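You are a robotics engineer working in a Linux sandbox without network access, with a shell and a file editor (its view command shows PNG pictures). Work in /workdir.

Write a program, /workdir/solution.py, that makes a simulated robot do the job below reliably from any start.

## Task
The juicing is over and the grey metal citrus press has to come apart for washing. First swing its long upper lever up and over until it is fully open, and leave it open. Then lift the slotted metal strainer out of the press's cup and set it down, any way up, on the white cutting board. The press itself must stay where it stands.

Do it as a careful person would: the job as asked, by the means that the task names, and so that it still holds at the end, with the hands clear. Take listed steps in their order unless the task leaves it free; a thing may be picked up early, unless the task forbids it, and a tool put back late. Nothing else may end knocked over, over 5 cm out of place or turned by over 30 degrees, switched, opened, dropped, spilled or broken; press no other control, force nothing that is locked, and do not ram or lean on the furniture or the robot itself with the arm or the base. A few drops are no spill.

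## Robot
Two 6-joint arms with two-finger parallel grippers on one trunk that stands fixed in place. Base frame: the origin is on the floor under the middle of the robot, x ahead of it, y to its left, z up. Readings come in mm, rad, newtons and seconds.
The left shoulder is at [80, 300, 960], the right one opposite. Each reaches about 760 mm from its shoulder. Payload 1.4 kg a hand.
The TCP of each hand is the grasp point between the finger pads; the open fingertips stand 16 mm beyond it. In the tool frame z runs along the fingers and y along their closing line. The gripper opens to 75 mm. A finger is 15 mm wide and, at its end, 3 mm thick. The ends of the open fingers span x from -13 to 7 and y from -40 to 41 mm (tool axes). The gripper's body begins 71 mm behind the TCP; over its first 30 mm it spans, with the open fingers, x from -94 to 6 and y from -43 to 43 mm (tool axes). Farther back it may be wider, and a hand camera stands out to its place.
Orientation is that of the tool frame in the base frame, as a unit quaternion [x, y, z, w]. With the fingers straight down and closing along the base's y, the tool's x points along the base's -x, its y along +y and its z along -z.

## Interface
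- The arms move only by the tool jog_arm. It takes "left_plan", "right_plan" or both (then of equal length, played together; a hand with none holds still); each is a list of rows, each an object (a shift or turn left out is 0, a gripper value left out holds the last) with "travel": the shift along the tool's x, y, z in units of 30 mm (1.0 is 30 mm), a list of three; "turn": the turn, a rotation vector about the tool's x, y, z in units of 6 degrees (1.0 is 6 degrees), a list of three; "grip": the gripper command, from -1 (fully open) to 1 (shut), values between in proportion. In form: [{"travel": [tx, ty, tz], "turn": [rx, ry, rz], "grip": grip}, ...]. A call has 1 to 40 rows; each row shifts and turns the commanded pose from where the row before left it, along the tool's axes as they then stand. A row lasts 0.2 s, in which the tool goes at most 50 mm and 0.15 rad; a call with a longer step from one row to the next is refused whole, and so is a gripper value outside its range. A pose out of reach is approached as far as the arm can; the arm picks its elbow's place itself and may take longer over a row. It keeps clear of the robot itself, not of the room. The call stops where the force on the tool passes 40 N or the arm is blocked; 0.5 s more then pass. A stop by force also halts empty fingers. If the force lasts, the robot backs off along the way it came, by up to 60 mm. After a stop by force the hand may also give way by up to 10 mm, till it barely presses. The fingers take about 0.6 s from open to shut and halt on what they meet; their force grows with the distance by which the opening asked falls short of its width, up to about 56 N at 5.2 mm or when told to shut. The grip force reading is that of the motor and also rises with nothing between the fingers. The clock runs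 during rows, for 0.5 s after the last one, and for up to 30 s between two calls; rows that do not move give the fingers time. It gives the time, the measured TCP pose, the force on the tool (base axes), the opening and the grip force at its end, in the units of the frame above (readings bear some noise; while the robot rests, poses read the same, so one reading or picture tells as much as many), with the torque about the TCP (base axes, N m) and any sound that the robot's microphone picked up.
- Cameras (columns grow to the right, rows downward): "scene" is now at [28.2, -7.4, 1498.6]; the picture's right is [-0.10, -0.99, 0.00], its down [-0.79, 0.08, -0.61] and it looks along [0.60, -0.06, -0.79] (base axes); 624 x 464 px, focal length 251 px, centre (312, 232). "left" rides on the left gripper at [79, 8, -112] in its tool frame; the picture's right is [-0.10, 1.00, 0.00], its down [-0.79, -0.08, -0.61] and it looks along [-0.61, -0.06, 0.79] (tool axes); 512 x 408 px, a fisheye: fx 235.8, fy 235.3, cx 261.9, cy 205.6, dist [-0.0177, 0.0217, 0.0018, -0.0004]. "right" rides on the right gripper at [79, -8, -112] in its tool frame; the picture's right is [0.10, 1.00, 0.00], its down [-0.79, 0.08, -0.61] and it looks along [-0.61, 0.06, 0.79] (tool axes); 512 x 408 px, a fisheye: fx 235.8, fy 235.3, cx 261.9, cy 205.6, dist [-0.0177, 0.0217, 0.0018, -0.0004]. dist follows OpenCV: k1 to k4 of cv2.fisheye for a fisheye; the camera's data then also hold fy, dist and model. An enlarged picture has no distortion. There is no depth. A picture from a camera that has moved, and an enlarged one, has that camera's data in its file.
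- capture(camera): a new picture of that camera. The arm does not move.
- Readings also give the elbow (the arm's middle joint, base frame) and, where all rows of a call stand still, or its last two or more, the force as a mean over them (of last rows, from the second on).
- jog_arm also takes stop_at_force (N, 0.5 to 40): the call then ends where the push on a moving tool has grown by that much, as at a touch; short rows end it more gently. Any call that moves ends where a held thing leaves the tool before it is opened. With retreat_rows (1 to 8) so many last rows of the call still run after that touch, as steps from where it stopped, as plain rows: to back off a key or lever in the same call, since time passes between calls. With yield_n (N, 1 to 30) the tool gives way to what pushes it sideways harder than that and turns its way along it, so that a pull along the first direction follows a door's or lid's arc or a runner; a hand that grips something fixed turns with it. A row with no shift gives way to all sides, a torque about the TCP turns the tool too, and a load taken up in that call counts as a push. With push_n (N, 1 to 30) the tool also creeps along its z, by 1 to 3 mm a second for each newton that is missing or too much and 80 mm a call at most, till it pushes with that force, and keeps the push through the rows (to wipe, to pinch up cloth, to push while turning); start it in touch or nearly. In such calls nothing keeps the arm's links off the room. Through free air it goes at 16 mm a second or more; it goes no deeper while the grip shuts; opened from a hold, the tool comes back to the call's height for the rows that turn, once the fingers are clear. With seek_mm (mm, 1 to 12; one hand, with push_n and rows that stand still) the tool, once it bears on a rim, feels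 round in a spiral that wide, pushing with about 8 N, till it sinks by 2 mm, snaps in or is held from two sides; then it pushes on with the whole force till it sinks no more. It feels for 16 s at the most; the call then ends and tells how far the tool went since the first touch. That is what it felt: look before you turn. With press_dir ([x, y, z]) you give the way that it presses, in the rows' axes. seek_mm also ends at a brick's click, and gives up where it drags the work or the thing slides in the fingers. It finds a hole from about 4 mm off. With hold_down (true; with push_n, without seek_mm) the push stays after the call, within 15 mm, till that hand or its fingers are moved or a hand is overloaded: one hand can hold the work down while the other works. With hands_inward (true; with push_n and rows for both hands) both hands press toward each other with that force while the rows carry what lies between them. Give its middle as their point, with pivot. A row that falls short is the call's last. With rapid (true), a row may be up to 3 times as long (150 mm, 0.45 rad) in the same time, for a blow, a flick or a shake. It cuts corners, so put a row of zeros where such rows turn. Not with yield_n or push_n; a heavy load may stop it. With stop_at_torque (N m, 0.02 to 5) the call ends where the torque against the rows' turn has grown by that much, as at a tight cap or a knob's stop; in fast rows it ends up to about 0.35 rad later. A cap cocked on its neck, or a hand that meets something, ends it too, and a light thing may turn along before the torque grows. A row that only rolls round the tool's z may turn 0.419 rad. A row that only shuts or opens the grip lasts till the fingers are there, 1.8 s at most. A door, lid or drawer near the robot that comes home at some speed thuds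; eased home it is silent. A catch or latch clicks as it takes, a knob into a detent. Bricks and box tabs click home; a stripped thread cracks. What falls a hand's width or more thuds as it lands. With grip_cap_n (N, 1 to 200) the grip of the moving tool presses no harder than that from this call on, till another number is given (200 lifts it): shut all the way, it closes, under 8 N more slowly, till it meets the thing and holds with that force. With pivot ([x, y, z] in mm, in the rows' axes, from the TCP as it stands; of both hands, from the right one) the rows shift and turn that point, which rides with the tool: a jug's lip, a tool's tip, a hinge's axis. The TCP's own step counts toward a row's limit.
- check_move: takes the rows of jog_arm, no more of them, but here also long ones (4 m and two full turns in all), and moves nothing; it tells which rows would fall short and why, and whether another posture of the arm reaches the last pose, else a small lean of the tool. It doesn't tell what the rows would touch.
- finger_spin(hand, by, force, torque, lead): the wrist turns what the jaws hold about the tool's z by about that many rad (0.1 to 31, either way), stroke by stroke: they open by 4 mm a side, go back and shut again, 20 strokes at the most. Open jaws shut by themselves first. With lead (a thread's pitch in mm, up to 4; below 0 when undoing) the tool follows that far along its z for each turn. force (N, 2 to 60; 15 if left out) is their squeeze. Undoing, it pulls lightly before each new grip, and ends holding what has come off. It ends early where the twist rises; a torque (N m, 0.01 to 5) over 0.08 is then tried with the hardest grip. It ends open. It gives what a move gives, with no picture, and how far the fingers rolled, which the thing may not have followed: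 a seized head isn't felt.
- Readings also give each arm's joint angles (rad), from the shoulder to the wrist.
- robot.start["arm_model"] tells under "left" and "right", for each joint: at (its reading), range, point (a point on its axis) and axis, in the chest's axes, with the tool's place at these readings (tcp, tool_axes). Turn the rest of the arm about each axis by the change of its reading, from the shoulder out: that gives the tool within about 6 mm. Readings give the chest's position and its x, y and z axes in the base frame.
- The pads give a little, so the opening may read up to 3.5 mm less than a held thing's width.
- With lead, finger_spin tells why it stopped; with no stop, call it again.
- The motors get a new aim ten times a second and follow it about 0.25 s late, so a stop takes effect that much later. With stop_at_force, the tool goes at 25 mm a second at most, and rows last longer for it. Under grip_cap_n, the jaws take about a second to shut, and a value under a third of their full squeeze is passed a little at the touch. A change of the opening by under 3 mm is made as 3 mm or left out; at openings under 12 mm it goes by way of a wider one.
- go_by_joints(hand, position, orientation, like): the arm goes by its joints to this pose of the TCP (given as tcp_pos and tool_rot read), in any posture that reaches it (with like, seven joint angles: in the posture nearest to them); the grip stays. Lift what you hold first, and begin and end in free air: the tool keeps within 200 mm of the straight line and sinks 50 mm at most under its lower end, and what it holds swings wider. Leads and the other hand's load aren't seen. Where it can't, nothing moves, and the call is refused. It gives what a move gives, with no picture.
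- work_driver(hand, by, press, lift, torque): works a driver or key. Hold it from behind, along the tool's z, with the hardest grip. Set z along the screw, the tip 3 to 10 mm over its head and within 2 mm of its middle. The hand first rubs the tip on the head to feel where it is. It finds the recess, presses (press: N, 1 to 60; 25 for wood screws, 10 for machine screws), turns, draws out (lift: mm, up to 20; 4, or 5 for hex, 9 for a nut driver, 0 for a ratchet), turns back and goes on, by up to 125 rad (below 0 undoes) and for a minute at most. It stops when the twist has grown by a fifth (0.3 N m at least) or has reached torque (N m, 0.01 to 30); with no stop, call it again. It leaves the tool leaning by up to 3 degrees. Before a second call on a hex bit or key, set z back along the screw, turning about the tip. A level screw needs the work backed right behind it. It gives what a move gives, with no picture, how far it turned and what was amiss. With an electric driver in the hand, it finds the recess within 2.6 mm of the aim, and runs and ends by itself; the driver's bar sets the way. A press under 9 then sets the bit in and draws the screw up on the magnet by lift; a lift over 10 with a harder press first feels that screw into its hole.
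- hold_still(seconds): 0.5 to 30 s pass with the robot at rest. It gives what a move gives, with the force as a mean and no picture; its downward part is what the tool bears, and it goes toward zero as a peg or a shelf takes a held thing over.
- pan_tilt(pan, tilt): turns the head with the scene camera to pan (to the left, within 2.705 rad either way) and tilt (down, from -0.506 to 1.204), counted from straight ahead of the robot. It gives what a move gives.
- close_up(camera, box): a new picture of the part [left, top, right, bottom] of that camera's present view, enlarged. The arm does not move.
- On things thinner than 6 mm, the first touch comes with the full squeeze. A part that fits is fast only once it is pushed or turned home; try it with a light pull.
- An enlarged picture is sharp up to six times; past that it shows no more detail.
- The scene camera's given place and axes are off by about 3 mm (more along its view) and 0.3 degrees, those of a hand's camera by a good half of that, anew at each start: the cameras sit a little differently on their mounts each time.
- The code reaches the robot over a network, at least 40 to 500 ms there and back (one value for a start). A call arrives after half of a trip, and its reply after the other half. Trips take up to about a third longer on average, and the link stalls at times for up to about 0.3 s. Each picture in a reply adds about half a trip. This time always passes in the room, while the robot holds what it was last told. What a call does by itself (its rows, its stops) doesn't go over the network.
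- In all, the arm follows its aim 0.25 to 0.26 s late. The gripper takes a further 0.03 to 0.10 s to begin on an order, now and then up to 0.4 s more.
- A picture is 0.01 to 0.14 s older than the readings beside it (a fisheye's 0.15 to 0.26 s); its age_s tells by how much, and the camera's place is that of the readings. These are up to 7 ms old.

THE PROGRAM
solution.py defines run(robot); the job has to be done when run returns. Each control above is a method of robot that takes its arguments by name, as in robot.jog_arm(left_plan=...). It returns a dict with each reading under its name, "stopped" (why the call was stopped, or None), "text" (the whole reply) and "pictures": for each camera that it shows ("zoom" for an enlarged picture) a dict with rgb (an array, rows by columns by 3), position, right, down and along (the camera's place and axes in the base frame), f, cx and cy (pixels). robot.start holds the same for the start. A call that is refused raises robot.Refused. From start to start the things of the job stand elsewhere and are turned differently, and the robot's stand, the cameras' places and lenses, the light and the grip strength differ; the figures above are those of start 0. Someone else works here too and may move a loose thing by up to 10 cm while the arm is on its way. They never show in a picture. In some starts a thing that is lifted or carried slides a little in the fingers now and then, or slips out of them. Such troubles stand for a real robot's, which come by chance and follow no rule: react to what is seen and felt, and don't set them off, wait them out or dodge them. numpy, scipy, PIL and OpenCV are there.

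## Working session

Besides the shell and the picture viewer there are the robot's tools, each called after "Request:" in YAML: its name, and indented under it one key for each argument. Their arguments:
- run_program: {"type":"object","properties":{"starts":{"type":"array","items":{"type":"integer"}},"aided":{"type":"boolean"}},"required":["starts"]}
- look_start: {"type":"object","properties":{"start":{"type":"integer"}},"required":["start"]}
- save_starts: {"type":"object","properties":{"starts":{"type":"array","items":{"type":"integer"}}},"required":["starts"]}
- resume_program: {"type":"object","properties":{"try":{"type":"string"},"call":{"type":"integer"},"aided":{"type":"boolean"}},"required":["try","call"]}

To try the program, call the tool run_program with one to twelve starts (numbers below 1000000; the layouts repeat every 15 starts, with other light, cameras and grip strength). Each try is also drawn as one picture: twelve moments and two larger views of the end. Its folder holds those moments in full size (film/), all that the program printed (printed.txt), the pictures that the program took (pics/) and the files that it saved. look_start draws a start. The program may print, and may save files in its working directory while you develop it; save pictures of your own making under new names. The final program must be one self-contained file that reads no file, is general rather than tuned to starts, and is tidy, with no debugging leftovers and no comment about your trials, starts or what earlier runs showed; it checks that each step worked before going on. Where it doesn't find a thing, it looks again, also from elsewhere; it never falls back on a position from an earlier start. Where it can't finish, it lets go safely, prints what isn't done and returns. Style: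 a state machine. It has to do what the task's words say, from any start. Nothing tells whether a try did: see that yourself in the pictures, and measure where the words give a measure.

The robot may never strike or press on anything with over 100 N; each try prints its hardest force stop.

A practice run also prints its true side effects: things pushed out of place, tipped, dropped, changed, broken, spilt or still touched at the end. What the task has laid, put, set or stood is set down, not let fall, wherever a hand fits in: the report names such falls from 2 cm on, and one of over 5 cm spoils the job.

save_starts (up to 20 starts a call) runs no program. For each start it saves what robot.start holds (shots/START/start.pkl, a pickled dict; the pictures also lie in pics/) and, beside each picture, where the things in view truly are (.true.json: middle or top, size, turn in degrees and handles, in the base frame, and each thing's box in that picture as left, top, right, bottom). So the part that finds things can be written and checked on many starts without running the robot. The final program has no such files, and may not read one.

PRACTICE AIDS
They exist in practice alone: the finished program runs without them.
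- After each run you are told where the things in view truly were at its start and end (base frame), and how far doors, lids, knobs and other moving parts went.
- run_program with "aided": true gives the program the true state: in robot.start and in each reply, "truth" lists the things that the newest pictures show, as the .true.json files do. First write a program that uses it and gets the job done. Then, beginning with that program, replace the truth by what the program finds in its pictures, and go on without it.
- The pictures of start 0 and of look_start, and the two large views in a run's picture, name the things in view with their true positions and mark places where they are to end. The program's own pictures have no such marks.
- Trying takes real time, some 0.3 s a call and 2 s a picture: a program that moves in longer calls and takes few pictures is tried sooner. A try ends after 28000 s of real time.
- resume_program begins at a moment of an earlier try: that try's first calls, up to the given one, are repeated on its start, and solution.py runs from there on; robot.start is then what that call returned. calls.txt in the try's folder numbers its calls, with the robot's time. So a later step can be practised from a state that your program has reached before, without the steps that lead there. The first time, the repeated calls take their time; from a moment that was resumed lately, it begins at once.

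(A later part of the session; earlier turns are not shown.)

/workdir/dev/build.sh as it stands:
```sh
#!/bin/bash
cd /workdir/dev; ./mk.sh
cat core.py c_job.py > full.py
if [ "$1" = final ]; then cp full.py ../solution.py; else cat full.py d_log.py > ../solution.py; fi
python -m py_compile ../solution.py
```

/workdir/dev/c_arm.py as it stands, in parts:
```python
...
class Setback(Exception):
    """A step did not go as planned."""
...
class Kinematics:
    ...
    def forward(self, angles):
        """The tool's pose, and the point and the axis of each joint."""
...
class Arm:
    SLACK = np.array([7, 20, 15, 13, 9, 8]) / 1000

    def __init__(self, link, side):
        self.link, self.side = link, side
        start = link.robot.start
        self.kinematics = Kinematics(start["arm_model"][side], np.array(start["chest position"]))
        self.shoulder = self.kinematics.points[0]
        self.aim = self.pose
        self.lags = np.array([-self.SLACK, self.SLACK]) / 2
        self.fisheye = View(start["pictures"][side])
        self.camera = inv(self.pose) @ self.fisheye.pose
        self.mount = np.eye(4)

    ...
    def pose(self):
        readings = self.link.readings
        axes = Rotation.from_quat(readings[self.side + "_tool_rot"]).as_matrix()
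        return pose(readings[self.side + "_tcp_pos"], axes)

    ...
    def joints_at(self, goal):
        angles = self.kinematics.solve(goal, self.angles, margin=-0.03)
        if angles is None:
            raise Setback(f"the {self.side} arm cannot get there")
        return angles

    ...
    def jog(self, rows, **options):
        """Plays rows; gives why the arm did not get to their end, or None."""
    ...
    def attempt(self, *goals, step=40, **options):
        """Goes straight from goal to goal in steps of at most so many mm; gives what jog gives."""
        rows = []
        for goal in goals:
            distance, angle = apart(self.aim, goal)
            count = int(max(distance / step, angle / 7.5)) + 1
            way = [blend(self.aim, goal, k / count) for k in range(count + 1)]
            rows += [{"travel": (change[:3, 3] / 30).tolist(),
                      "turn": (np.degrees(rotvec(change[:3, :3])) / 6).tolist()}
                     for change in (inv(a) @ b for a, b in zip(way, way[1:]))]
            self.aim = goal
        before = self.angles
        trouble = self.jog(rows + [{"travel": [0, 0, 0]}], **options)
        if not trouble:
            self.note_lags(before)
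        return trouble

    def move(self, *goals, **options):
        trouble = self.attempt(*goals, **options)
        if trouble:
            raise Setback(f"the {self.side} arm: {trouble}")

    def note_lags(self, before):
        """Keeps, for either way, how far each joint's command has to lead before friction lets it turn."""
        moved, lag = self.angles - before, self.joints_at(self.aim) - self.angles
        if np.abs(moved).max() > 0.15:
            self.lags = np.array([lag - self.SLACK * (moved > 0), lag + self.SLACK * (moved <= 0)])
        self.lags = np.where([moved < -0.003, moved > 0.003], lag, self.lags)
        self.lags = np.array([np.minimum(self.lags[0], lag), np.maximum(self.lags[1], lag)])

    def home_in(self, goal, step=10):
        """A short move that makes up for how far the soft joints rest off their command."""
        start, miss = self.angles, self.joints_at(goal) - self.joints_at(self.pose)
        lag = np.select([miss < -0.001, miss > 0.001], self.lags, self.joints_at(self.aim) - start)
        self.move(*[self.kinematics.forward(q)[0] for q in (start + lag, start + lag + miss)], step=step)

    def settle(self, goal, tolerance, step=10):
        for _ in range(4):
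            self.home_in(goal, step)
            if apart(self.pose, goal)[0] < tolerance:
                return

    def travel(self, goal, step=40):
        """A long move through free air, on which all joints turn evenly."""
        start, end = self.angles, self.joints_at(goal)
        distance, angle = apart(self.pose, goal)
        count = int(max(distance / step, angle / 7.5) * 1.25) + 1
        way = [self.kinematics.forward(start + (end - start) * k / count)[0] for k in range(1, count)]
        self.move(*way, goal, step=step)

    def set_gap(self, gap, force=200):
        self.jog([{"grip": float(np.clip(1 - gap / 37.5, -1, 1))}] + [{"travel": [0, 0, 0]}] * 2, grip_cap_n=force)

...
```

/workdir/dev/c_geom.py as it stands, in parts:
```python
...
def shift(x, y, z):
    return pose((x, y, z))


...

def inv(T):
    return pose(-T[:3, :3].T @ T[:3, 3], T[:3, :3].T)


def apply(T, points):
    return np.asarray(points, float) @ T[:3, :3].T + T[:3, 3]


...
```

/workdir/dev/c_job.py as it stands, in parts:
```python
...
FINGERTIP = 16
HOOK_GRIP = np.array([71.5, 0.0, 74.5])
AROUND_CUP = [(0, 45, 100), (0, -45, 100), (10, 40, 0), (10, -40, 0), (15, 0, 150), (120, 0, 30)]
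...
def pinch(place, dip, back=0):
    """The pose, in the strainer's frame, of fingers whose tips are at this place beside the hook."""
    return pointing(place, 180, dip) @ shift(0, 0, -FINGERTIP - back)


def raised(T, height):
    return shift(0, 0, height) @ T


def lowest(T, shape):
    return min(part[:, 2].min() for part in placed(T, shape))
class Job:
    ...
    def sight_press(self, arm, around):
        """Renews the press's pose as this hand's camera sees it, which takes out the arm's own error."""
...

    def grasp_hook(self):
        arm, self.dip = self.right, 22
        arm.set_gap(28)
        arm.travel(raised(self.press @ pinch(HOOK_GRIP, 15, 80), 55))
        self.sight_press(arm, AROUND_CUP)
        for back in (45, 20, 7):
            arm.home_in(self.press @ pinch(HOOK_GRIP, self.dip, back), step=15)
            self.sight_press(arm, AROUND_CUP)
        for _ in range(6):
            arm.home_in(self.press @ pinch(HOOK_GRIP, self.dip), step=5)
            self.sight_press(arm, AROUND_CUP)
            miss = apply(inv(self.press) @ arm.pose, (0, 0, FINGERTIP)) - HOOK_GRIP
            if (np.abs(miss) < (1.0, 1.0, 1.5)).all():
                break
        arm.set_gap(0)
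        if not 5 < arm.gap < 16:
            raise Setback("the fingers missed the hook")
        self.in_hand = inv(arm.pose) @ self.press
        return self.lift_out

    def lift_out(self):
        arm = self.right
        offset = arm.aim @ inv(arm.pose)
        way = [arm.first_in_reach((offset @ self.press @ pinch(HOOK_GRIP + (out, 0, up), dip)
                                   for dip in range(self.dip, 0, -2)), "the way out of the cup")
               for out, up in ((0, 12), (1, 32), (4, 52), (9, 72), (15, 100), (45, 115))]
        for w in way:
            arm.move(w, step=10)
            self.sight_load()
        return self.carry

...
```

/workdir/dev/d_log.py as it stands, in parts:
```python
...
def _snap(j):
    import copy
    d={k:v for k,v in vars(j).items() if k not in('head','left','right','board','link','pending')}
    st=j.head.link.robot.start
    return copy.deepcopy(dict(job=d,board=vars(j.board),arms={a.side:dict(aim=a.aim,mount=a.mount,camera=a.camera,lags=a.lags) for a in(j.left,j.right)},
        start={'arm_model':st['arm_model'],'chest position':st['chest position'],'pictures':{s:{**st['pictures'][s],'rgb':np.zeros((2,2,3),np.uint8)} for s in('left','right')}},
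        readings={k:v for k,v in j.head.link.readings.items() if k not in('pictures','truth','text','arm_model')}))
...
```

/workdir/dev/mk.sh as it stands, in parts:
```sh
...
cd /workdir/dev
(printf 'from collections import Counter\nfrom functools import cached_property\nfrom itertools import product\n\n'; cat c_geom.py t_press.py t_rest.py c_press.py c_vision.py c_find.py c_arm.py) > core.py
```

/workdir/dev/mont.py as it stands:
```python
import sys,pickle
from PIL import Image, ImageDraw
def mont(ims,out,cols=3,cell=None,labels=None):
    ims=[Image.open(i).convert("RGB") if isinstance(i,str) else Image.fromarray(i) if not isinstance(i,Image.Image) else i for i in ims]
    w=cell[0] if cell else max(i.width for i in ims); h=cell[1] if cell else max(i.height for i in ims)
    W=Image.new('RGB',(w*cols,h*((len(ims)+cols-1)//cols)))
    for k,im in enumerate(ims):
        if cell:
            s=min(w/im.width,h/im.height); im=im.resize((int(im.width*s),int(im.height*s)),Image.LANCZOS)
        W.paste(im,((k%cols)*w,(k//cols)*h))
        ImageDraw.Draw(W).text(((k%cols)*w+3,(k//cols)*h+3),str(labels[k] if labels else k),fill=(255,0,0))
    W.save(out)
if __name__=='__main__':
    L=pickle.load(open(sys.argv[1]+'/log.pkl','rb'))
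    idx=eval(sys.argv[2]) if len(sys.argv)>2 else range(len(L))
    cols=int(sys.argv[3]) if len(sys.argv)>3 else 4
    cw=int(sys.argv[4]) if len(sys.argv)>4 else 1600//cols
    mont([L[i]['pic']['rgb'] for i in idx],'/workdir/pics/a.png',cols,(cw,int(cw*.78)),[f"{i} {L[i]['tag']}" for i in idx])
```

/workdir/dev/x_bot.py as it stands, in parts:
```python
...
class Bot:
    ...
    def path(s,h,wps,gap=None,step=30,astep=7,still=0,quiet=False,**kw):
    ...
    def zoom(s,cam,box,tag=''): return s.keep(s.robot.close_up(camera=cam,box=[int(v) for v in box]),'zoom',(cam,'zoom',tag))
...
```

View /tmp/m.png

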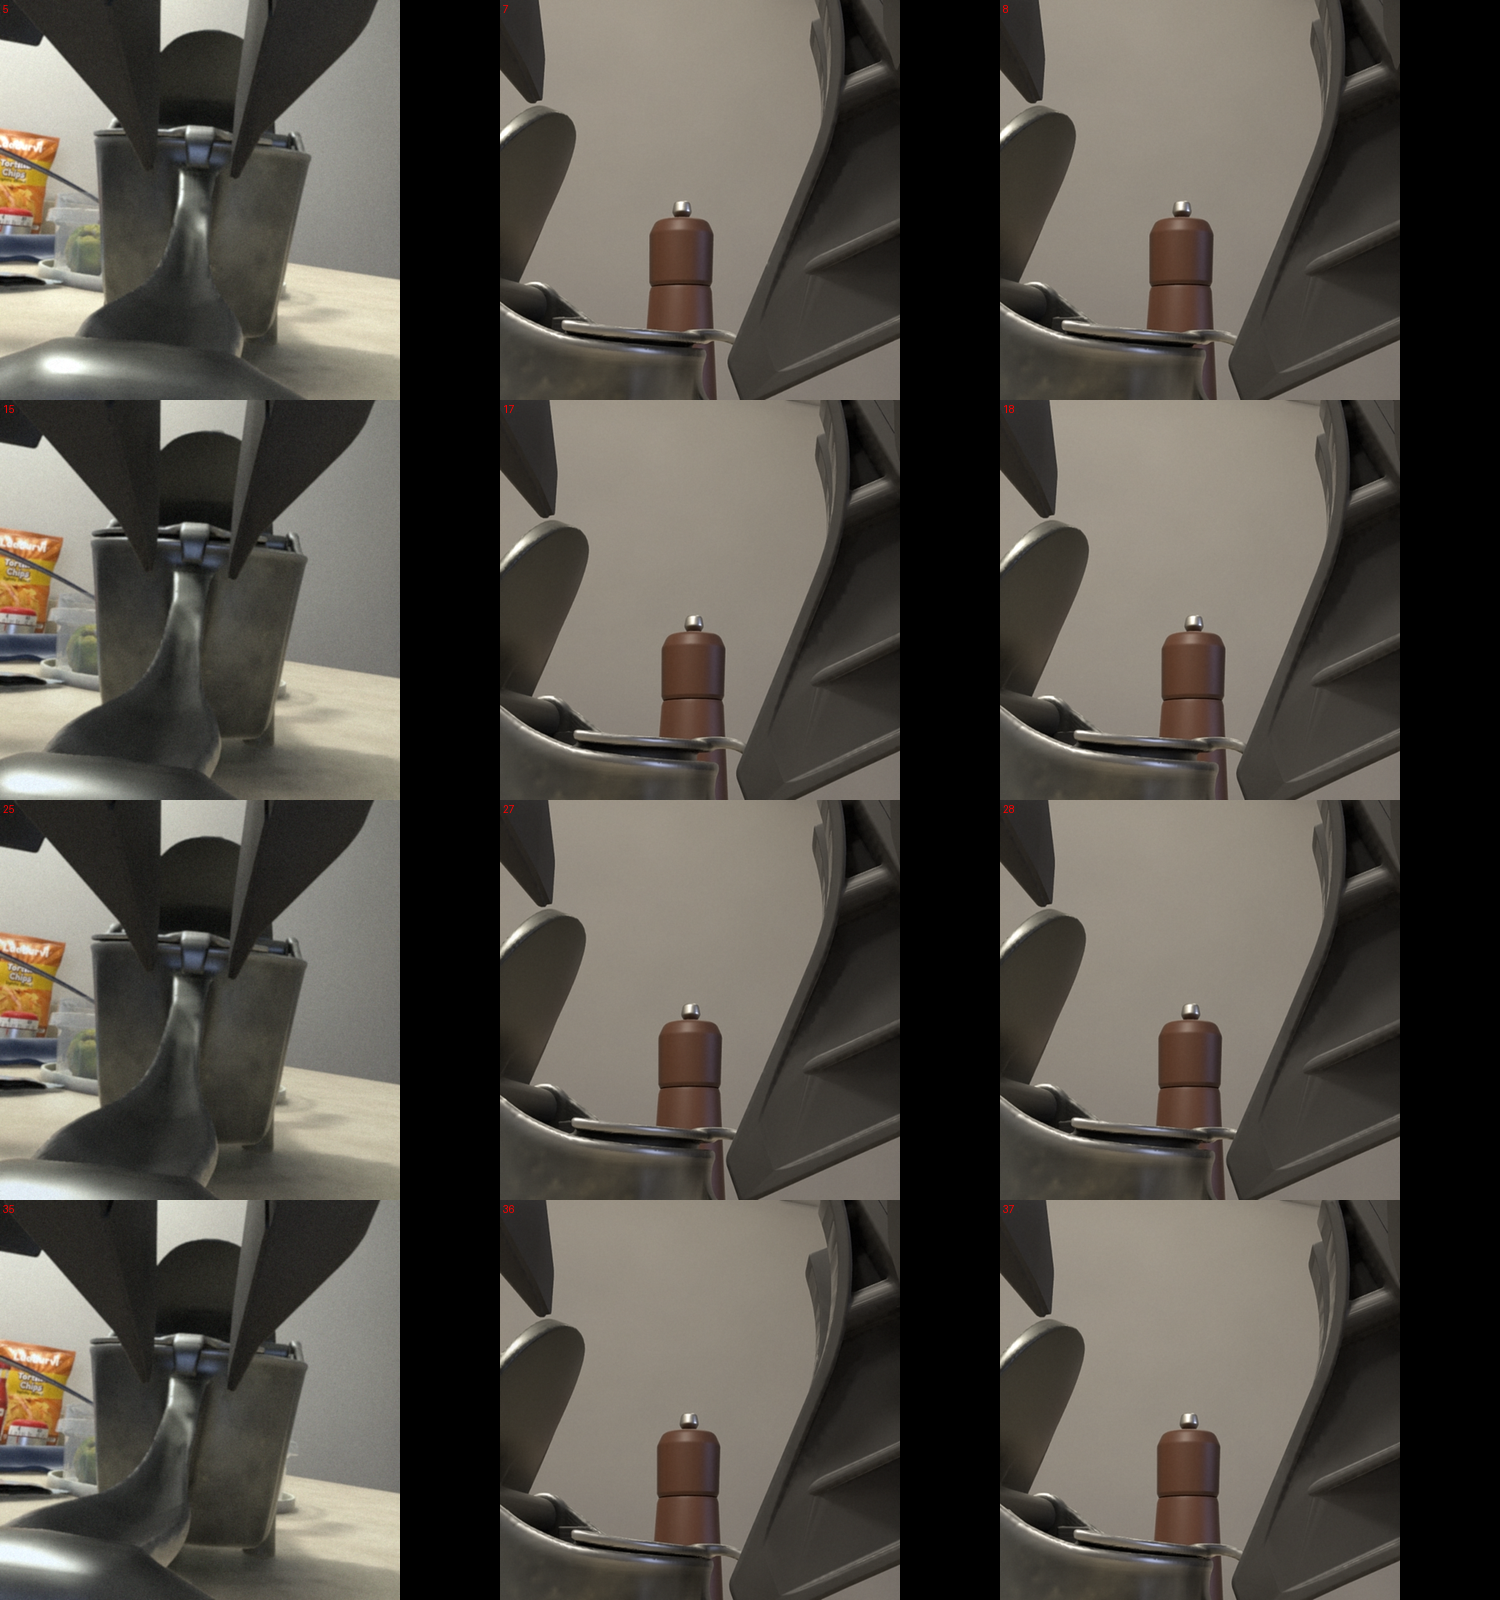

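```bash
cd /workdir; python -c "
import sys,glob; sys.path.insert(0,'dev')
from mont import mont
from PIL import Image
F=sorted(glob.glob('runs/014_start3/pics/*zoom.png'))
idx=[5,7,8,25,27,28]
mont([Image.open(F[i]).convert('RGB').rotate(180).crop((150,270,420,512)).point(lambda v:int(255*(v/255)**0.7)) for i in idx],'/tmp/m.png',3,(500,450),idx)"
```

```text
(no output)
```

View /tmp/m.png

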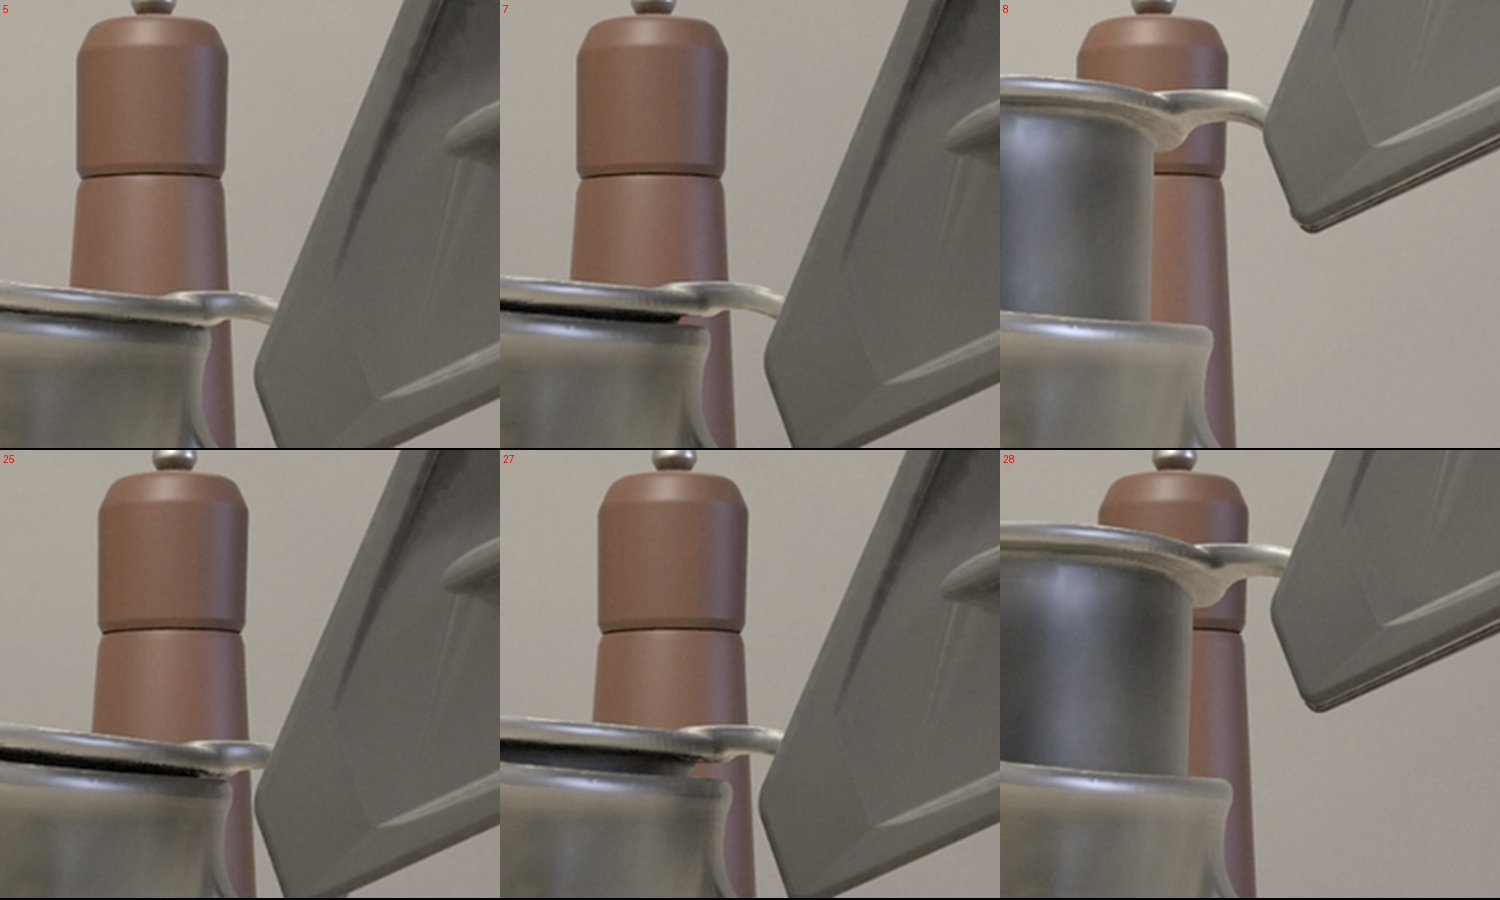

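```bash
cd /workdir/dev; python - <<'E'
s=open('c_arm.py').read()
s=s.replace("    SLACK = np.array([7, 20, 15, 13, 9, 8]) / 1000\n","    SLACK = np.array([14, 40, 32, 28, 20, 16]) / 1000\n")
s=s.replace("        self.lags = np.array([-self.SLACK, self.SLACK]) / 2\n","")
a=s.index("    def note_lags("); b=s.index("    def travel(")
s=s[:a]+'''    def home_in(self, goal, step=10):
        """A short move that makes up for how far the soft arm rests off its command."""
        self.move(self.aim @ inv(self.pose) @ goal, step=step)

    def run_up(self, goal):
        """Joint turns that lead forward into a pose and take up each joint's friction and play."""
        turns = self.joints_at(goal) - self.joints_at(raised(goal @ shift(0, 0, -13), 3))
        return np.copysign(np.maximum(np.abs(turns), self.SLACK), turns)

    def arrive(self, goal, run_up):
        """Homes in by way of a run-up: after the same run-up the arm rests the same way off its command."""
        command = self.aim @ inv(self.pose) @ goal
        end = self.joints_at(command)
        self.move(*[self.kinematics.forward(end - run_up * k / 5)[0] for k in range(5, 0, -1)], command, step=10)

'''+s[b:]
s=s.replace('''        before = self.angles
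        trouble = self.jog(rows + [{"travel": [0, 0, 0]}], **options)
        if not trouble:
            self.note_lags(before)
        return trouble
''','''        return self.jog(rows + [{"travel": [0, 0, 0]}], **options)
''')
open('c_arm.py','w').write(s)
s=open('d_log.py').read().replace(",lags=a.lags","");open('d_log.py','w').write(s)
s=open('c_job.py').read()
s=s.replace('''def raised(T, height):
    return shift(0, 0, height) @ T


''','')
a=s.index("    def grasp_hook("); b=s.index("    def lift_out(")
s=s[:a]+'''    def grasp_hook(self):
        arm, self.dip = self.right, 24
        arm.set_gap(22)
        arm.travel(raised(self.press @ pinch(HOOK_GRIP, 15, 80), 55))
        self.sight_press(arm, AROUND_CUP)
        run_up = arm.run_up(self.press @ pinch(HOOK_GRIP, self.dip))
        for back in (45, 20, 7, 0, 0, 0, 0, 0):
            arm.arrive(self.press @ pinch(HOOK_GRIP, self.dip, back), run_up)
            self.sight_press(arm, AROUND_CUP)
            miss = apply(inv(self.press) @ arm.pose, (0, 0, FINGERTIP)) - HOOK_GRIP
            if (np.abs(miss) < (1.0, 1.8, 1.8)).all():
                break
        arm.set_gap(0, 15)
        arm.set_gap(0)
        if not 5 < arm.gap < 16:
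            raise Setback("the fingers missed the hook")
        self.in_hand = inv(arm.pose) @ self.press
        return self.lift_out

'''+s[b:]
s=s.replace("HOOK_GRIP = np.array([71.5, 0.0, 74.5])","HOOK_GRIP = np.array([70.3, 0.0, 74.5])")
open('c_job.py','w').write(s)
s=open('c_geom.py').read()
s=s.replace('''def inv(T):''','''def raised(T, height):
    return shift(0, 0, height) @ T


def inv(T):''')
open('c_geom.py','w').write(s)
E
./build.sh
cat > lg.sh <<'E'
#!/bin/bash
# lg.sh RUN [from-state]: compact log
sed -n "/== ${2:-survey}/,\$p" /workdir/runs/$1/log.txt | sed 's/   fit n=[0-9]* sc \([0-9.]*\).*/   s\1/; s/close_up //; s/ F \[[^]]*\]//; s/; us press/; P/; s/strainer \[/S [/; s/; the commanded pose.*//' | cut -c1-170 | tr '\n' '|' | sed 's/|   / /g; s/|#[0-9]* pic/ p/g' | tr '|' '\n' | sed 's/  */ /g; s/\[ /[/g'
E
chmod +x lg.sh
```

```text
(no output)
```

Request:
run_program:
  starts: [18,4,7]
  aided: true

```text
start 18: the program ran to its end; ended at 107 s after 63 calls; force stops 0; side effects: none; picture: runs/015_start18/film.png
truly, at the start (base frame, mm): citrus press lever middle [576.0, 65.0, 994.0], turned to 143.0 degrees (shut 143.0, open 0.0); slotted strainer middle [578.0, 73.0, 962.0], turned 63.0 degrees; board top [560.0, -324.0, 921.0], turned 90.0 degrees; seasoning sachet middle [474.0, 270.0, 915.0], turned -140.0 degrees; lemon half middle [480.0, -324.0, 937.0]; right front ring knob middle [190.0, 477.0, 840.0], turned to 0.0 degrees (shut 0.0, open 180.0); lemon middle [500.0, -414.0, 949.0], turned 120.0 degrees; plastic board middle [560.0, -324.0, 915.0], turned 90.0 degrees; dark blue dishcloth middle [504.0, 487.0, 919.0], its own corners [[648.0, 481.0, 914.0], [532.0, 625.0, 916.0], [368.0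, 490.0, 913.0], [474.0, 356.0, 918.0]], 82% lying open; avocado chunk middle [581.0, 275.0, 932.0]; avocado chunk middle [584.0, 310.0, 936.0]; tomato piece middle [591.0, 266.0, 944.0]; tablespoon middle [574.0, 265.0, 972.0], turned -11.0 degrees; avocado chunk middle [600.0, 348.0, 934.0]; avocado chunk middle [611.0, 284.0, 937.0]; tomato piece middle [609.0, 273.0, 953.0]
truly, at the end (base frame, mm): citrus press lever middle [614.0, 145.0, 1040.0], turned to -0.0 degrees (shut 143.0, open 0.0); slotted strainer middle [504.0, -236.0, 955.0], turned -171.0 degrees; board top [560.0, -324.0, 921.0], turned 90.0 degrees; seasoning sachet middle [474.0, 270.0, 915.0], turned -140.0 degrees; lemon middle [500.0, -414.0, 949.0], turned 120.0 degrees; dark blue dishcloth middle [504.0, 487.0, 919.0], its own corners [[648.0, 481.0, 914.0], [532.0, 625.0, 916.0], [368.0, 490.0, 913.0], [474.0, 356.0, 918.0]], 82% lying open; right front ring knob middle [190.0, 477.0, 840.0], turned to 0.0 degrees (shut 0.0, open 180.0); lemon half middle [480.0, -324.0, 937.0]; right rear ring knob middle [125.0, 477.0, 840.0], turned to 0.0 degrees (shut 0.0, open 180.0); avocado chunk middle [584.0, 310.0, 936.0]; tomato piece middle [608.0, 353.0, 959.0]; avocado chunk middle [600.0, 348.0, 934.0]; avocado chunk middle [581.0, 275.0, 932.0]; tablespoon middle [574.0, 265.0, 972.0], turned -11.0 degrees; tomato piece middle [591.0, 266.0, 944.0]; tomato piece middle [612.0, 292.0, 955.0]
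truly, parts that move: citrus press lever turns from 143 (shut) to 0 (open) degrees: 143 at the start, -0 to 143 on the way, -0 at the end; right front ring knob turns from 0 (shut) to 180 (open) degrees: 0 at the start, 0 to 0 on the way, 0 at the end; right rear ring knob turns from 0 (shut) to 180 (open) degrees: 0 at the start, 0 to 0 on the way, 0 at the end; bowl cupboard drawer slides from 0 (shut) to 380 (open) mm: 0 at the start, 0 to 0 on the way, 0 at the end

start 4: the program ran to its end; ended at 134 s after 68 calls; force stops 0; side effects: none; picture: runs/015_start4/film.png
truly, at the start (base frame, mm): citrus press lever middle [526.0, 65.0, 994.0], turned to 143.0 degrees (shut 143.0, open 0.0); slotted strainer middle [528.0, 73.0, 962.0], turned 63.0 degrees; board top [510.0, -417.0, 921.0], turned 90.0 degrees; right front ring knob middle [140.0, 477.0, 840.0], turned to 0.0 degrees (shut 0.0, open 180.0); lemon half middle [430.0, -417.0, 937.0]; dark blue dishcloth middle [454.0, 487.0, 919.0], its own corners [[598.0, 481.0, 914.0], [482.0, 625.0, 916.0], [318.0, 490.0, 913.0], [424.0, 356.0, 918.0]], 82% lying open; right rear ring knob middle [75.0, 477.0, 840.0], turned to 0.0 degrees (shut 0.0, open 180.0); plastic board middle [510.0, -417.0, 915.0], turned 90.0 degrees; seasoning sachet middle [424.0, 270.0, 915.0], turned -140.0 degrees; lemon middle [450.0, -507.0, 949.0], turned 120.0 degrees; bowl cupboard drawer middle [575.0, -197.0, 747.0], slid to 0.0 (shut 0.0, open 380.0); avocado chunk middle [550.0, 348.0, 934.0]; avocado chunk middle [534.0, 310.0, 936.0]; tomato piece middle [558.0, 353.0, 959.0]; tomato piece middle [571.0, 366.0, 963.0]; tomato piece middle [564.0, 336.0, 961.0]
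truly, at the end (base frame, mm): citrus press lever middle [571.0, 152.0, 1040.0], turned to -0.0 degrees (shut 143.0, open 0.0); slotted strainer middle [477.0, -301.0, 955.0], turned 177.0 degrees; board top [510.0, -417.0, 921.0], turned 90.0 degrees; lemon middle [450.0, -507.0, 949.0], turned 120.0 degrees; lemon half middle [430.0, -417.0, 937.0]; seasoning sachet middle [424.0, 270.0, 915.0], turned -140.0 degrees; dark blue dishcloth middle [454.0, 487.0, 919.0], its own corners [[598.0, 481.0, 914.0], [482.0, 625.0, 916.0], [318.0, 490.0, 913.0], [424.0, 356.0, 918.0]], 82% lying open; avocado chunk middle [534.0, 310.0, 936.0]; tomato piece middle [558.0, 353.0, 959.0]; avocado chunk middle [550.0, 348.0, 934.0]; tablespoon middle [524.0, 265.0, 972.0], turned -11.0 degrees; avocado chunk middle [531.0, 275.0, 932.0]; tomato piece middle [564.0, 336.0, 961.0]; tomato piece middle [541.0, 266.0, 944.0]; tomato piece middle [562.0, 292.0, 955.0]; tomato piece middle [576.0, 352.0, 964.0]
truly, parts that move: citrus press lever turns from 143 (shut) to 0 (open) degrees: 143 at the start, -0 to 143 on the way, -0 at the end; right front ring knob turns from 0 (shut) to 180 (open) degrees: 0 at the start, 0 to 0 on the way, 0 at the end; right rear ring knob turns from 0 (shut) to 180 (open) degrees: 0 at the start, 0 to 0 on the way, 0 at the end; bowl cupboard drawer slides from 0 (shut) to 380 (open) mm: 0 at the start, 0 to 0 on the way, 0 at the end

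start 7: the program ran to its end; ended at 129 s after 70 calls; force stops 0; side effects: none; picture: runs/015_start7/film.png
truly, at the start (base frame, mm): citrus press lever middle [526.0, 65.0, 994.0], turned to 143.0 degrees (shut 143.0, open 0.0); slotted strainer middle [528.0, 73.0, 962.0], turned 63.0 degrees; board top [493.0, -338.0, 921.0], turned -93.0 degrees; lemon half middle [438.0, -245.0, 930.0]; plastic board middle [493.0, -338.0, 915.0], turned -93.0 degrees; right front ring knob middle [140.0, 477.0, 840.0], turned to 0.0 degrees (shut 0.0, open 180.0); dark blue dishcloth middle [454.0, 487.0, 919.0], its own corners [[598.0, 481.0, 914.0], [482.0, 625.0, 916.0], [318.0, 490.0, 913.0], [424.0, 356.0, 918.0]], 82% lying open; right rear ring knob middle [75.0, 477.0, 840.0], turned to 0.0 degrees (shut 0.0, open 180.0); lemon middle [558.0, -251.0, 949.0], turned -63.0 degrees; lemon half middle [573.0, -342.0, 937.0]; seasoning sachet middle [424.0, 270.0, 915.0], turned -140.0 degrees; bowl cupboard drawer middle [575.0, -197.0, 747.0], slid to 0.0 (shut 0.0, open 380.0); avocado chunk middle [550.0, 348.0, 934.0]; tomato piece middle [558.0, 353.0, 959.0]; avocado chunk middle [534.0, 310.0, 936.0]; tomato piece middle [571.0, 366.0, 963.0]
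truly, at the end (base frame, mm): citrus press lever middle [567.0, 146.0, 1040.0], turned to -0.0 degrees (shut 143.0, open 0.0); slotted strainer middle [431.0, -362.0, 955.0], turned 172.0 degrees; board top [493.0, -338.0, 921.0], turned -93.0 degrees; seasoning sachet middle [424.0, 270.0, 915.0], turned -140.0 degrees; dark blue dishcloth middle [454.0, 487.0, 919.0], its own corners [[598.0, 481.0, 914.0], [482.0, 625.0, 916.0], [318.0, 490.0, 913.0], [424.0, 356.0, 918.0]], 82% lying open; avocado chunk middle [534.0, 310.0, 936.0]; tomato piece middle [558.0, 353.0, 959.0]; avocado chunk middle [550.0, 348.0, 934.0]; tablespoon middle [524.0, 265.0, 972.0], turned -11.0 degrees; tomato piece middle [564.0, 336.0, 961.0]; avocado chunk middle [531.0, 275.0, 932.0]; tomato piece middle [571.0, 366.0, 963.0]; tomato piece middle [541.0, 266.0, 944.0]; tomato piece middle [576.0, 352.0, 964.0]; tomato piece middle [562.0, 292.0, 955.0]; tomato piece middle [572.0, 317.0, 954.0]
truly, parts that move: citrus press lever turns from 143 (shut) to 0 (open) degrees: 143 at the start, -0 to 143 on the way, -0 at the end; right front ring knob turns from 0 (shut) to 180 (open) degrees: 0 at the start, 0 to 0 on the way, 0 at the end; right rear ring knob turns from 0 (shut) to 180 (open) degrees: 0 at the start, 0 to 0 on the way, 0 at the end; bowl cupboard drawer slides from 0 (shut) to 380 (open) mm: 0 at the start, 0 to 0 on the way, 0 at the end
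```

```bash
cd /workdir; for r in 18 4 7; do dev/lg.sh 015_start$r grasp_hook | sed 's/ right / /g; s/P \[[^]]*\] y.. t0//'; done
```

```text
== grasp_hook (state 6, after call 26)
#27 48.0s 3r [249.1 -488.8 1057.3] az -46 dip 71 err [-0.9 1.2 -2.7] gap 22.1 0.1 
#28 52.9s 21r [532.7 -39.6 1065.2] az 64 dip 15 err [-2.4 -2.2 0.9] gap 22.1 0.0 p11 S [578, 73, 962] y65 t0;  s0.60 tip [150. 6.5 147.3]
#30 56.4s 12r [544.8 -0.6 1013.8] az 65 dip 22 err [-2.5 -2.6 0.9] gap 22.1 0.1 p12 S [578, 73, 962] y65 t0;  s0.56 tip [112.1 2.5 95. ]
#32 59.2s 8r [552.8 21.8 1001.9] az 64 dip 22 err [-2.7 -2.9 0.6] gap 22.1 0.1 p13 S [578, 73, 962] y65 t0;  s0.59 tip [87.6 -1.9 79.2]
#34 61.7s 7r [560.3 31.3 1003.5] az 64 dip 22 err [-1.8 -2.4 3.6] gap 22.1 0.1 p14 S [578, 73, 962] y65 t0;  s0.64 tip [75.6 1.9 81.8]
#36 64.3s 7r [561.3 37.7 995.6] az 65 dip 22 err [-1.6 -1.8 2.7] gap 22.1 0.1 p15 S [578, 73, 962] y65 t0;  s0.58 tip [70.1 0.3 73.9]
#38 66.6s 3r [561.4 37.7 994.7] az 65 dip 23 err [-1.5 -1.8 1.8] gap 13.1 10.5 
#39 67.8s 3r [561.5 37.7 994.7] az 65 dip 23 err [-1.4 -1.8 1.8] gap 12.2 44.9 
== lift_out (state 7, after call 39)
#40 69.1s 3r [561.2 37.7 995.5] az 65 dip 23 err [-0.6 -1.4 -10.7] gap 12.0 42.9 p16 S [578, 73, 962] y65 t0;  s0.46 s0.46 s0.45 s0.48 s0.48 s0.46 s0.47 in hand: tip [68.3 0.8 74.6] flat dip 99.1 side 0.7
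#42 72.7s 4r [558.5 34.9 1001.8] az 65 dip 25 err [-2.3 -2.7 -24.4] gap 9.2 50.9 p17 S [576, 72, 965] y64 t5;  s0.44 s0.49 s0.50 s0.49 s0.37 s0.26 s0.29 in hand: tip [70.3 1.8 74.8] flat dip 92.6 side 2.8
#44 76.0s 4r [558.7 33.6 1028. ] az 64 dip 24 err [-0.2 -0.8 -18.1] gap 9.2 50.6 p18 S [575, 71, 990] y65 t8;  s0.34 s0.39 s0.40 s0.38 s0.36 s0.36 s0.29 in hand: tip [70.3 1.8 74.8] flat dip 92.6 side 2.8
#46 79.0s 4r [556.4 30.5 1047.7] az 64 dip 24 err [0.2 1.2 -18.2] gap 9.2 50.0 p19 S [572, 69, 1010] y65 t9;  s0.45 s0.47 s0.34 s0.31 s0.30 s0.29 s0.28 in hand: tip [75.2 2.6 76.1] flat dip 104.6 side 3.3
#48 82.2s 4r [554. 24.1 1077.6] az 64 dip 23 err [1.2 1. -16. ] gap 9.2 49.7 p20 S [569, 62, 1039] y65 t11;  s0.69 s0.68 s0.68 s0.66 s0.63 s0.35 s0.36 in hand: tip [74.5 1.3 77.3] flat dip 105.8 side 1.9
#50 85.5s 5r [543.3 -3.7 1098.2] az 64 dip 23 err [3.8 0.7 -9.3] gap 9.2 50.3 p21 S [559, 34, 1061] y64 t10;  s0.69 s0.70 s0.69 s0.69 s0.67 s0.31 s0.31 in hand: tip [74.3 0.9 77.9] flat dip 106.8 side 1.4
== carry (state 8, after call 51)
#52 90.6s 13r [472.2 -242.4 1101.9] az 8 dip 62 err [1.5 0.6 -6.4] gap 8.5 46.4 p22 capture scene S [481, -238, 1050] y9 t53 p23 S [481, -238, 1050] y9 t53 s0.71 s0.72 s0.71 s0.71 s0.71 s0.70 s0.32 in hand: tip [75.1 0.4 75.8] flat dip 101.7 side -0.2 board [564. -332. 921.] 90 spot [519. -237. 921.]
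== set_down (state 9, after call 54)
#55 95.4s 8r [489.4 -240.3 1043.2] az 9 dip 70 err [-1.8 1.1 0.7] gap 8.3 46.0 
#56 97.0s 4r [495.3 -240.6 1031.5] az 8 dip 72 err [-1.1 1.4 1.4] gap 8.3 46.3 
#57 98.8s 6r [499.1 -240.4 1018.2] az 8 dip 73 err [-0. 1.5 6.4] gap 8.3 47.0 
#58 100.6s 3r [499. -239.8 1017.4] az 8 dip 73 err [-0.1 2.1 5.6] gap 40.2 0.2 
#59 102.8s 7r [486.5 -240.9 1065.7] az 8 dip 66 err [2. 1.4 -5.7] gap 40.2 0.0 
#60 105.8s 12r [251.5 -491.7 1059.1] az -46 dip 70 err [1.5 -1.7 -0.9] gap 40.2 0.1 
== survey (state 10, after call 60)
== find_press (state 11, after call 60) p24 capture scene S [504, -236, 955] y-171 t90 p25 scene S [504, -236, 955] y-171 t90 s0.34 s0.37 s0.65 s0.70 press [603.7 108.4 910. ] -116.0 swing 143 board [564. -332. 921.] 90
== grasp_hook (state 6, after call 25)
#26 54.4s 3r [248.3 -488.9 1055.7] az -46 dip 71 err [-1.7 1.1 -4.3] gap 22.1 0.0 
#27 59.4s 21r [478.6 -36.1 1069.5] az 63 dip 15 err [0.7 -1.3 5.2] gap 22.1 0.0 p11 S [528, 73, 962] y63 t0;  s0.58 tip [150. 2. 158.8]
#29 63.8s 13r [491.9 -0.8 1001.7] az 63 dip 24 err [-2.5 -2.2 0.9] gap 22.1 0.0 p12 S [528, 73, 962] y63 t0;  s0.58 tip [114.4 -0.7 89.1]
#31 67.3s 8r [505.1 22.2 997.8] az 62 dip 23 err [-1.8 -1.9 3.1] gap 22.1 0.0 p13 S [528, 73, 962] y63 t0;  s0.57 tip [87.2 0.2 82.9]
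#33 70.4s 7r [509.6 30.5 989.9] az 64 dip 24 err [-2. -3.1 0.5] gap 22.1 0.0 p14 S [528, 73, 962] y63 t0;  s0.55 tip [77.9 0.2 74.6]
#35 73.5s 7r [512.8 36.9 989.9] az 63 dip 24 err [-2. -3.6 0.7] gap 22.1 0.0 p15 S [528, 73, 962] y63 t0;  s0.56 tip [73.3 0.2 74.8]
#37 76.9s 8r [514.3 40.4 990.1] az 63 dip 24 err [-1.8 -2.8 1.1] gap 22.1 0.1 p16 S [528, 73, 962] y63 t0;  s0.60 tip [67.7 0.4 74.9]
#39 80.3s 8r [512.4 39. 990.4] az 63 dip 24 err [-2.1 -2.1 1.9] gap 22.1 0.1 p17 S [528, 73, 962] y63 t0;  s0.62 tip [69.1 -0.8 75.3]
#41 83.6s 8r [512.7 37. 988.5] az 63 dip 23 err [-2. -2.7 0.8] gap 22.1 0.1 p18 S [528, 73, 962] y63 t0;  s0.56 tip [70. 0.7 73.6]
#43 86.6s 3r [513.5 37.6 989.7] az 63 dip 23 err [-1.2 -2.1 2. ] gap 12.2 10.2 
#44 88.0s 3r [513.7 37.7 988.4] az 63 dip 23 err [-1. -2. 0.7] gap 6.5 45.3 
== lift_out (state 7, after call 44)
#45 89.5s 3r [513.3 38. 988.9] az 62 dip 24 err [0.8 -0.8 -11.5] gap 6.5 44.8 p19 S [532, 79, 970] y63 t4;  s0.56 s0.54 s0.53 s0.46 s0.46 s0.43 s0.36 in hand: tip [67.6 -0.3 78.6] flat dip 111.2 side 3.1
#47 93.4s 4r [511.5 36. 1003.6] az 62 dip 24 err [-0. -1.5 -16.8] gap 6.5 45.2 p20 S [530, 77, 984] y62 t5;  s0.42 s0.42 s0.42 s0.41 s0.39 s0.35 s0.34 in hand: tip [67.6 -0.3 78.6] flat dip 111.2 side 3.1
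#49 97.2s 4r [509.8 33.7 1024. ] az 62 dip 24 err [0.1 -0.8 -16.3] gap 6.5 44.2 p21 S [528, 76, 1004] y62 t5;  s0.36 s0.29 s0.34 s0.35 s0.36 s0.35 s0.30 in hand: tip [67.6 -0.3 78.6] flat dip 111.2 side 3.1
#51 101.0s 4r [507.1 30.5 1042.7] az 62 dip 24 err [0.2 0.9 -17.4] gap 6.5 44.4 p22 S [524, 74, 1023] y63 t6;  s0.44 s0.47 s0.48 s0.49 s0.24 s0.24 s0.23 in hand: tip [69.2 3. 71. ] flat dip 115.2 side 2.1
#53 104.8s 4r [504.3 24.9 1072.6] az 62 dip 24 err [0.9 1.1 -15.3] gap 6.5 45.1 p23 S [521, 68, 1053] y62 t6;  s0.55 s0.56 s0.56 s0.56 s0.60 s0.37 s0.23 in hand: tip [76.1 4. 66.4] flat dip 109.8 side 4.5
#55 108.8s 5r [492.7 -0.4 1094. ] az 62 dip 23 err [3.5 2.7 -8.1] gap 6.5 44.7 p24 S [510, 43, 1075] y62 t6;  s0.65 s0.64 s0.65 s0.65 s0.64 s0.39 s0.34 in hand: tip [77.6 3.4 68. ] flat dip 110.3 side 4.2
== carry (state 8, after call 56)
#57 114.8s 15r [414. -307. 1099.] az -1 dip 68 err [0.7 1. -5.9] gap 6.5 44.5 p25 capture scene S [434, -304, 1053] y0 t50 p26 S [434, -304, 1053] y0 t50 s0.71 s0.72 s0.72 s0.71 s0.69 s0.72 s0.19 in hand: tip [78.2 1.7 66.6] flat dip 108.5 side 2.1 board [516. -416. 921.] 90 spot [471. -311. 921.]
== set_down (state 9, after call 59)
#60 120.5s 8r [433.1 -307.6 1042.7] az -2 dip 77 err [-2.3 1.6 1.4] gap 6.5 44.7 
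#61 122.5s 4r [439.5 -309.8 1029.6] az -1 dip 79 err [-1.5 1. 1.2] gap 6.5 44.4 
#62 124.5s 6r [444.6 -309.7 1016.7] az -1 dip 79 err [0.9 0.6 5.4] gap 6.5 44.5 
#63 126.4s 3r [444.6 -309.8 1016. ] az -1 dip 79 err [0.9 0.5 4.7] gap 40.5 0.1 
#64 128.8s 7r [430.8 -308.6 1064.8] az -2 dip 74 err [2.1 0.4 -4.8] gap 40.5 0.1 
#65 131.7s 10r [251.7 -490. 1060.4] az -46 dip 71 err [1.7 0. 0.4] gap 40.5 0.2 
== survey (state 10, after call 65)
== find_press (state 11, after call 65) p27 capture scene S [477, -301, 955] y177 t90 p28 scene S [477, -301, 955] y177 t90 s0.39 s0.39 s0.70 s0.71 press [556.3 116.1 910. ] -115.6 swing 143 board [512. -416. 921.] 90
== grasp_hook (state 6, after call 25)
#26 51.0s 3r [250.9 -486.8 1056.4] az -45 dip 70 err [0.9 3.2 -3.6] gap 22.1 0.1 
#27 56.0s 21r [479.2 -37. 1073.6] az 62 dip 15 err [2.2 -1.4 9.3] gap 22.1 0.2 p11 S [528, 73, 962] y63 t0;  s0.54 tip [145.9 11.6 150.4]
#29 60.0s 12r [480.1 1. 1010.7] az 65 dip 22 err [-3. -2. 0.7] gap 22.1 0.1 p12 S [528, 73, 962] y63 t0;  s0.55 tip [113.7 -5.5 85.9]
#31 63.1s 8r [496. 19.8 1008.4] az 64 dip 21 err [-3. -3.5 0.4] gap 22.1 0.1 p13 S [528, 73, 962] y63 t0;  s0.54 tip [89.5 0.5 82. ]
#33 66.1s 7r [502.1 32.5 1003.1] az 64 dip 20 err [-2.2 -2.8 -1.1] gap 22.1 0.1 p14 S [528, 73, 962] y63 t0;  s0.58 tip [79.1 -0.3 77.5]
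#35 69.0s 7r [507.9 42.1 1007.6] az 64 dip 21 err [-0.7 -1.1 5.7] gap 22.1 0.1 p15 S [528, 73, 962] y63 t0;  s0.62 tip [64.8 1.4 81.1]
#37 72.1s 8r [502.1 37.6 997.7] az 64 dip 21 err [-2.9 -1.6 2.7] gap 22.1 0.1 p16 S [528, 73, 962] y63 t0;  s0.58 tip [74.7 -3. 72. ]
#39 75.2s 8r [508.6 39.8 1000.1] az 64 dip 21 err [-1. -1.8 2.3] gap 22.1 0.1 p17 S [528, 73, 962] y63 t0;  s0.60 tip [66.6 2.5 74. ]
#41 78.3s 8r [505.3 38.5 1002.9] az 64 dip 20 err [-0.4 -0.8 5.1] gap 22.1 0.0 p18 S [528, 73, 962] y63 t0;  s0.59 tip [68.5 0.8 76.8]
#43 81.5s 8r [503.5 36.4 997.6] az 64 dip 21 err [-0.8 -1.7 2. ] gap 22.1 0.0 p19 S [528, 73, 962] y63 t0;  s0.57 tip [70.8 0.2 71.6]
#45 84.4s 3r [503.5 36.4 997.7] az 64 dip 21 err [-0.8 -1.7 2.1] gap 9.2 24.0 
#46 85.8s 3r [503.5 36.4 997.7] az 64 dip 21 err [-0.8 -1.7 2.1] gap 8.9 55.4 
== lift_out (state 7, after call 46)
#47 87.2s 3r [503.5 36.5 999.1] az 64 dip 21 err [-0.2 -1. -10.9] gap 8.9 54.8 p20 S [528, 73, 964] y63 t2;  s0.49 s0.49 s0.46 s0.49 s0.52 s0.49 s0.49 in hand: tip [69.3 1.5 71. ] flat dip 96.3 side 1.5
#49 90.7s 4r [502.3 34.4 1015.5] az 64 dip 21 err [-0.4 -0.6 -14.3] gap 8.9 55.2 p21 S [526, 72, 980] y62 t2;  s0.43 s0.43 s0.43 s0.44 s0.42 s0.41 s0.40 in hand: tip [69.3 1.5 71. ] flat dip 96.3 side 1.5
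#51 94.2s 4r [500. 31.3 1032.5] az 64 dip 21 err [-0.8 0.5 -17. ] gap 8.9 54.7 p22 S [523, 70, 997] y62 t2;  s0.32 s0.35 s0.35 s0.36 s0.36 s0.35 s0.26 in hand: tip [69.3 1.5 71. ] flat dip 96.3 side 1.5
#53 97.8s 4r [498.8 26.2 1053.9] az 64 dip 21 err [0.8 1.4 -15.1] gap 8.9 55.3 p23 S [521, 65, 1018] y62 t2;  s0.64 s0.63 s0.62 s0.33 s0.27 s0.28 s0.26 in hand: tip [71.4 1.1 71.7] flat dip 112.1 side 1.6
#55 101.4s 4r [493.7 19. 1082.2] az 63 dip 21 err [-0.8 1.7 -14.3] gap 8.9 55.4 p24 S [516, 58, 1047] y62 t2;  s0.65 s0.68 s0.67 s0.67 s0.66 s0.42 s0.26 in hand: tip [72.9 0.9 73.7] flat dip 113.5 side 1.1
#57 105.1s 5r [483.8 -7.9 1101.9] az 63 dip 20 err [3.2 2.6 -7.1] gap 8.9 54.7 p25 S [507, 32, 1067] y62 t2;  s0.67 s0.66 s0.67 s0.67 s0.62 s0.39 s0.26 in hand: tip [71.5 0.5 72.7] flat dip 113.0 side 0.7
== carry (state 8, after call 58)
#59 111.3s 17r [398.5 -355.8 1098. ] az -9 dip 68 err [1.3 2.3 -5.3] gap 8.9 55.4 p26 capture scene S [409, -355, 1047] y-10 t48 p27 S [409, -355, 1047] y-10 t48 s0.72 s0.73 s0.73 s0.67 s0.70 s0.33 s0.25 in hand: tip [73.1 0.4 73.5] flat dip 113.3 side 0.7 board [492. -340. 921.] 86 spot [445. -366.8 921. ]
== set_down (state 9, after call 61)
#62 116.8s 8r [416.4 -360.1 1042.2] az -10 dip 79 err [0.1 1.3 1.2] gap 8.9 54.8 
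#63 118.5s 4r [417.6 -361.2 1033.2] az -10 dip 80 err [-0.2 1.8 4.8] gap 8.9 54.4 
#64 120.6s 7r [422.3 -363.2 1016.3] az -11 dip 81 err [2.7 0.6 8.7] gap 8.9 55.2 
#65 122.2s 3r [421.4 -362.9 1012.1] az -10 dip 81 err [1.8 0.9 4.5] gap 39.9 0.0 
#66 124.5s 7r [406.9 -359.3 1066.5] az -10 dip 74 err [0.5 0.4 -3.5] gap 39.9 0.0 
#67 126.9s 8r [252.8 -488.8 1061.5] az -45 dip 71 err [2.8 1.2 1.5] gap 39.9 0.0 
== survey (state 10, after call 67)
== find_press (state 11, after call 67) p28 capture scene S [431, -362, 955] y172 t90 p29 scene S [431, -362, 955] y172 t90 s0.41 s0.41 s0.73 s0.72 press [552.1 109.4 910. ] -117.5 swing 143 board [492. -340. 921.] 86
```

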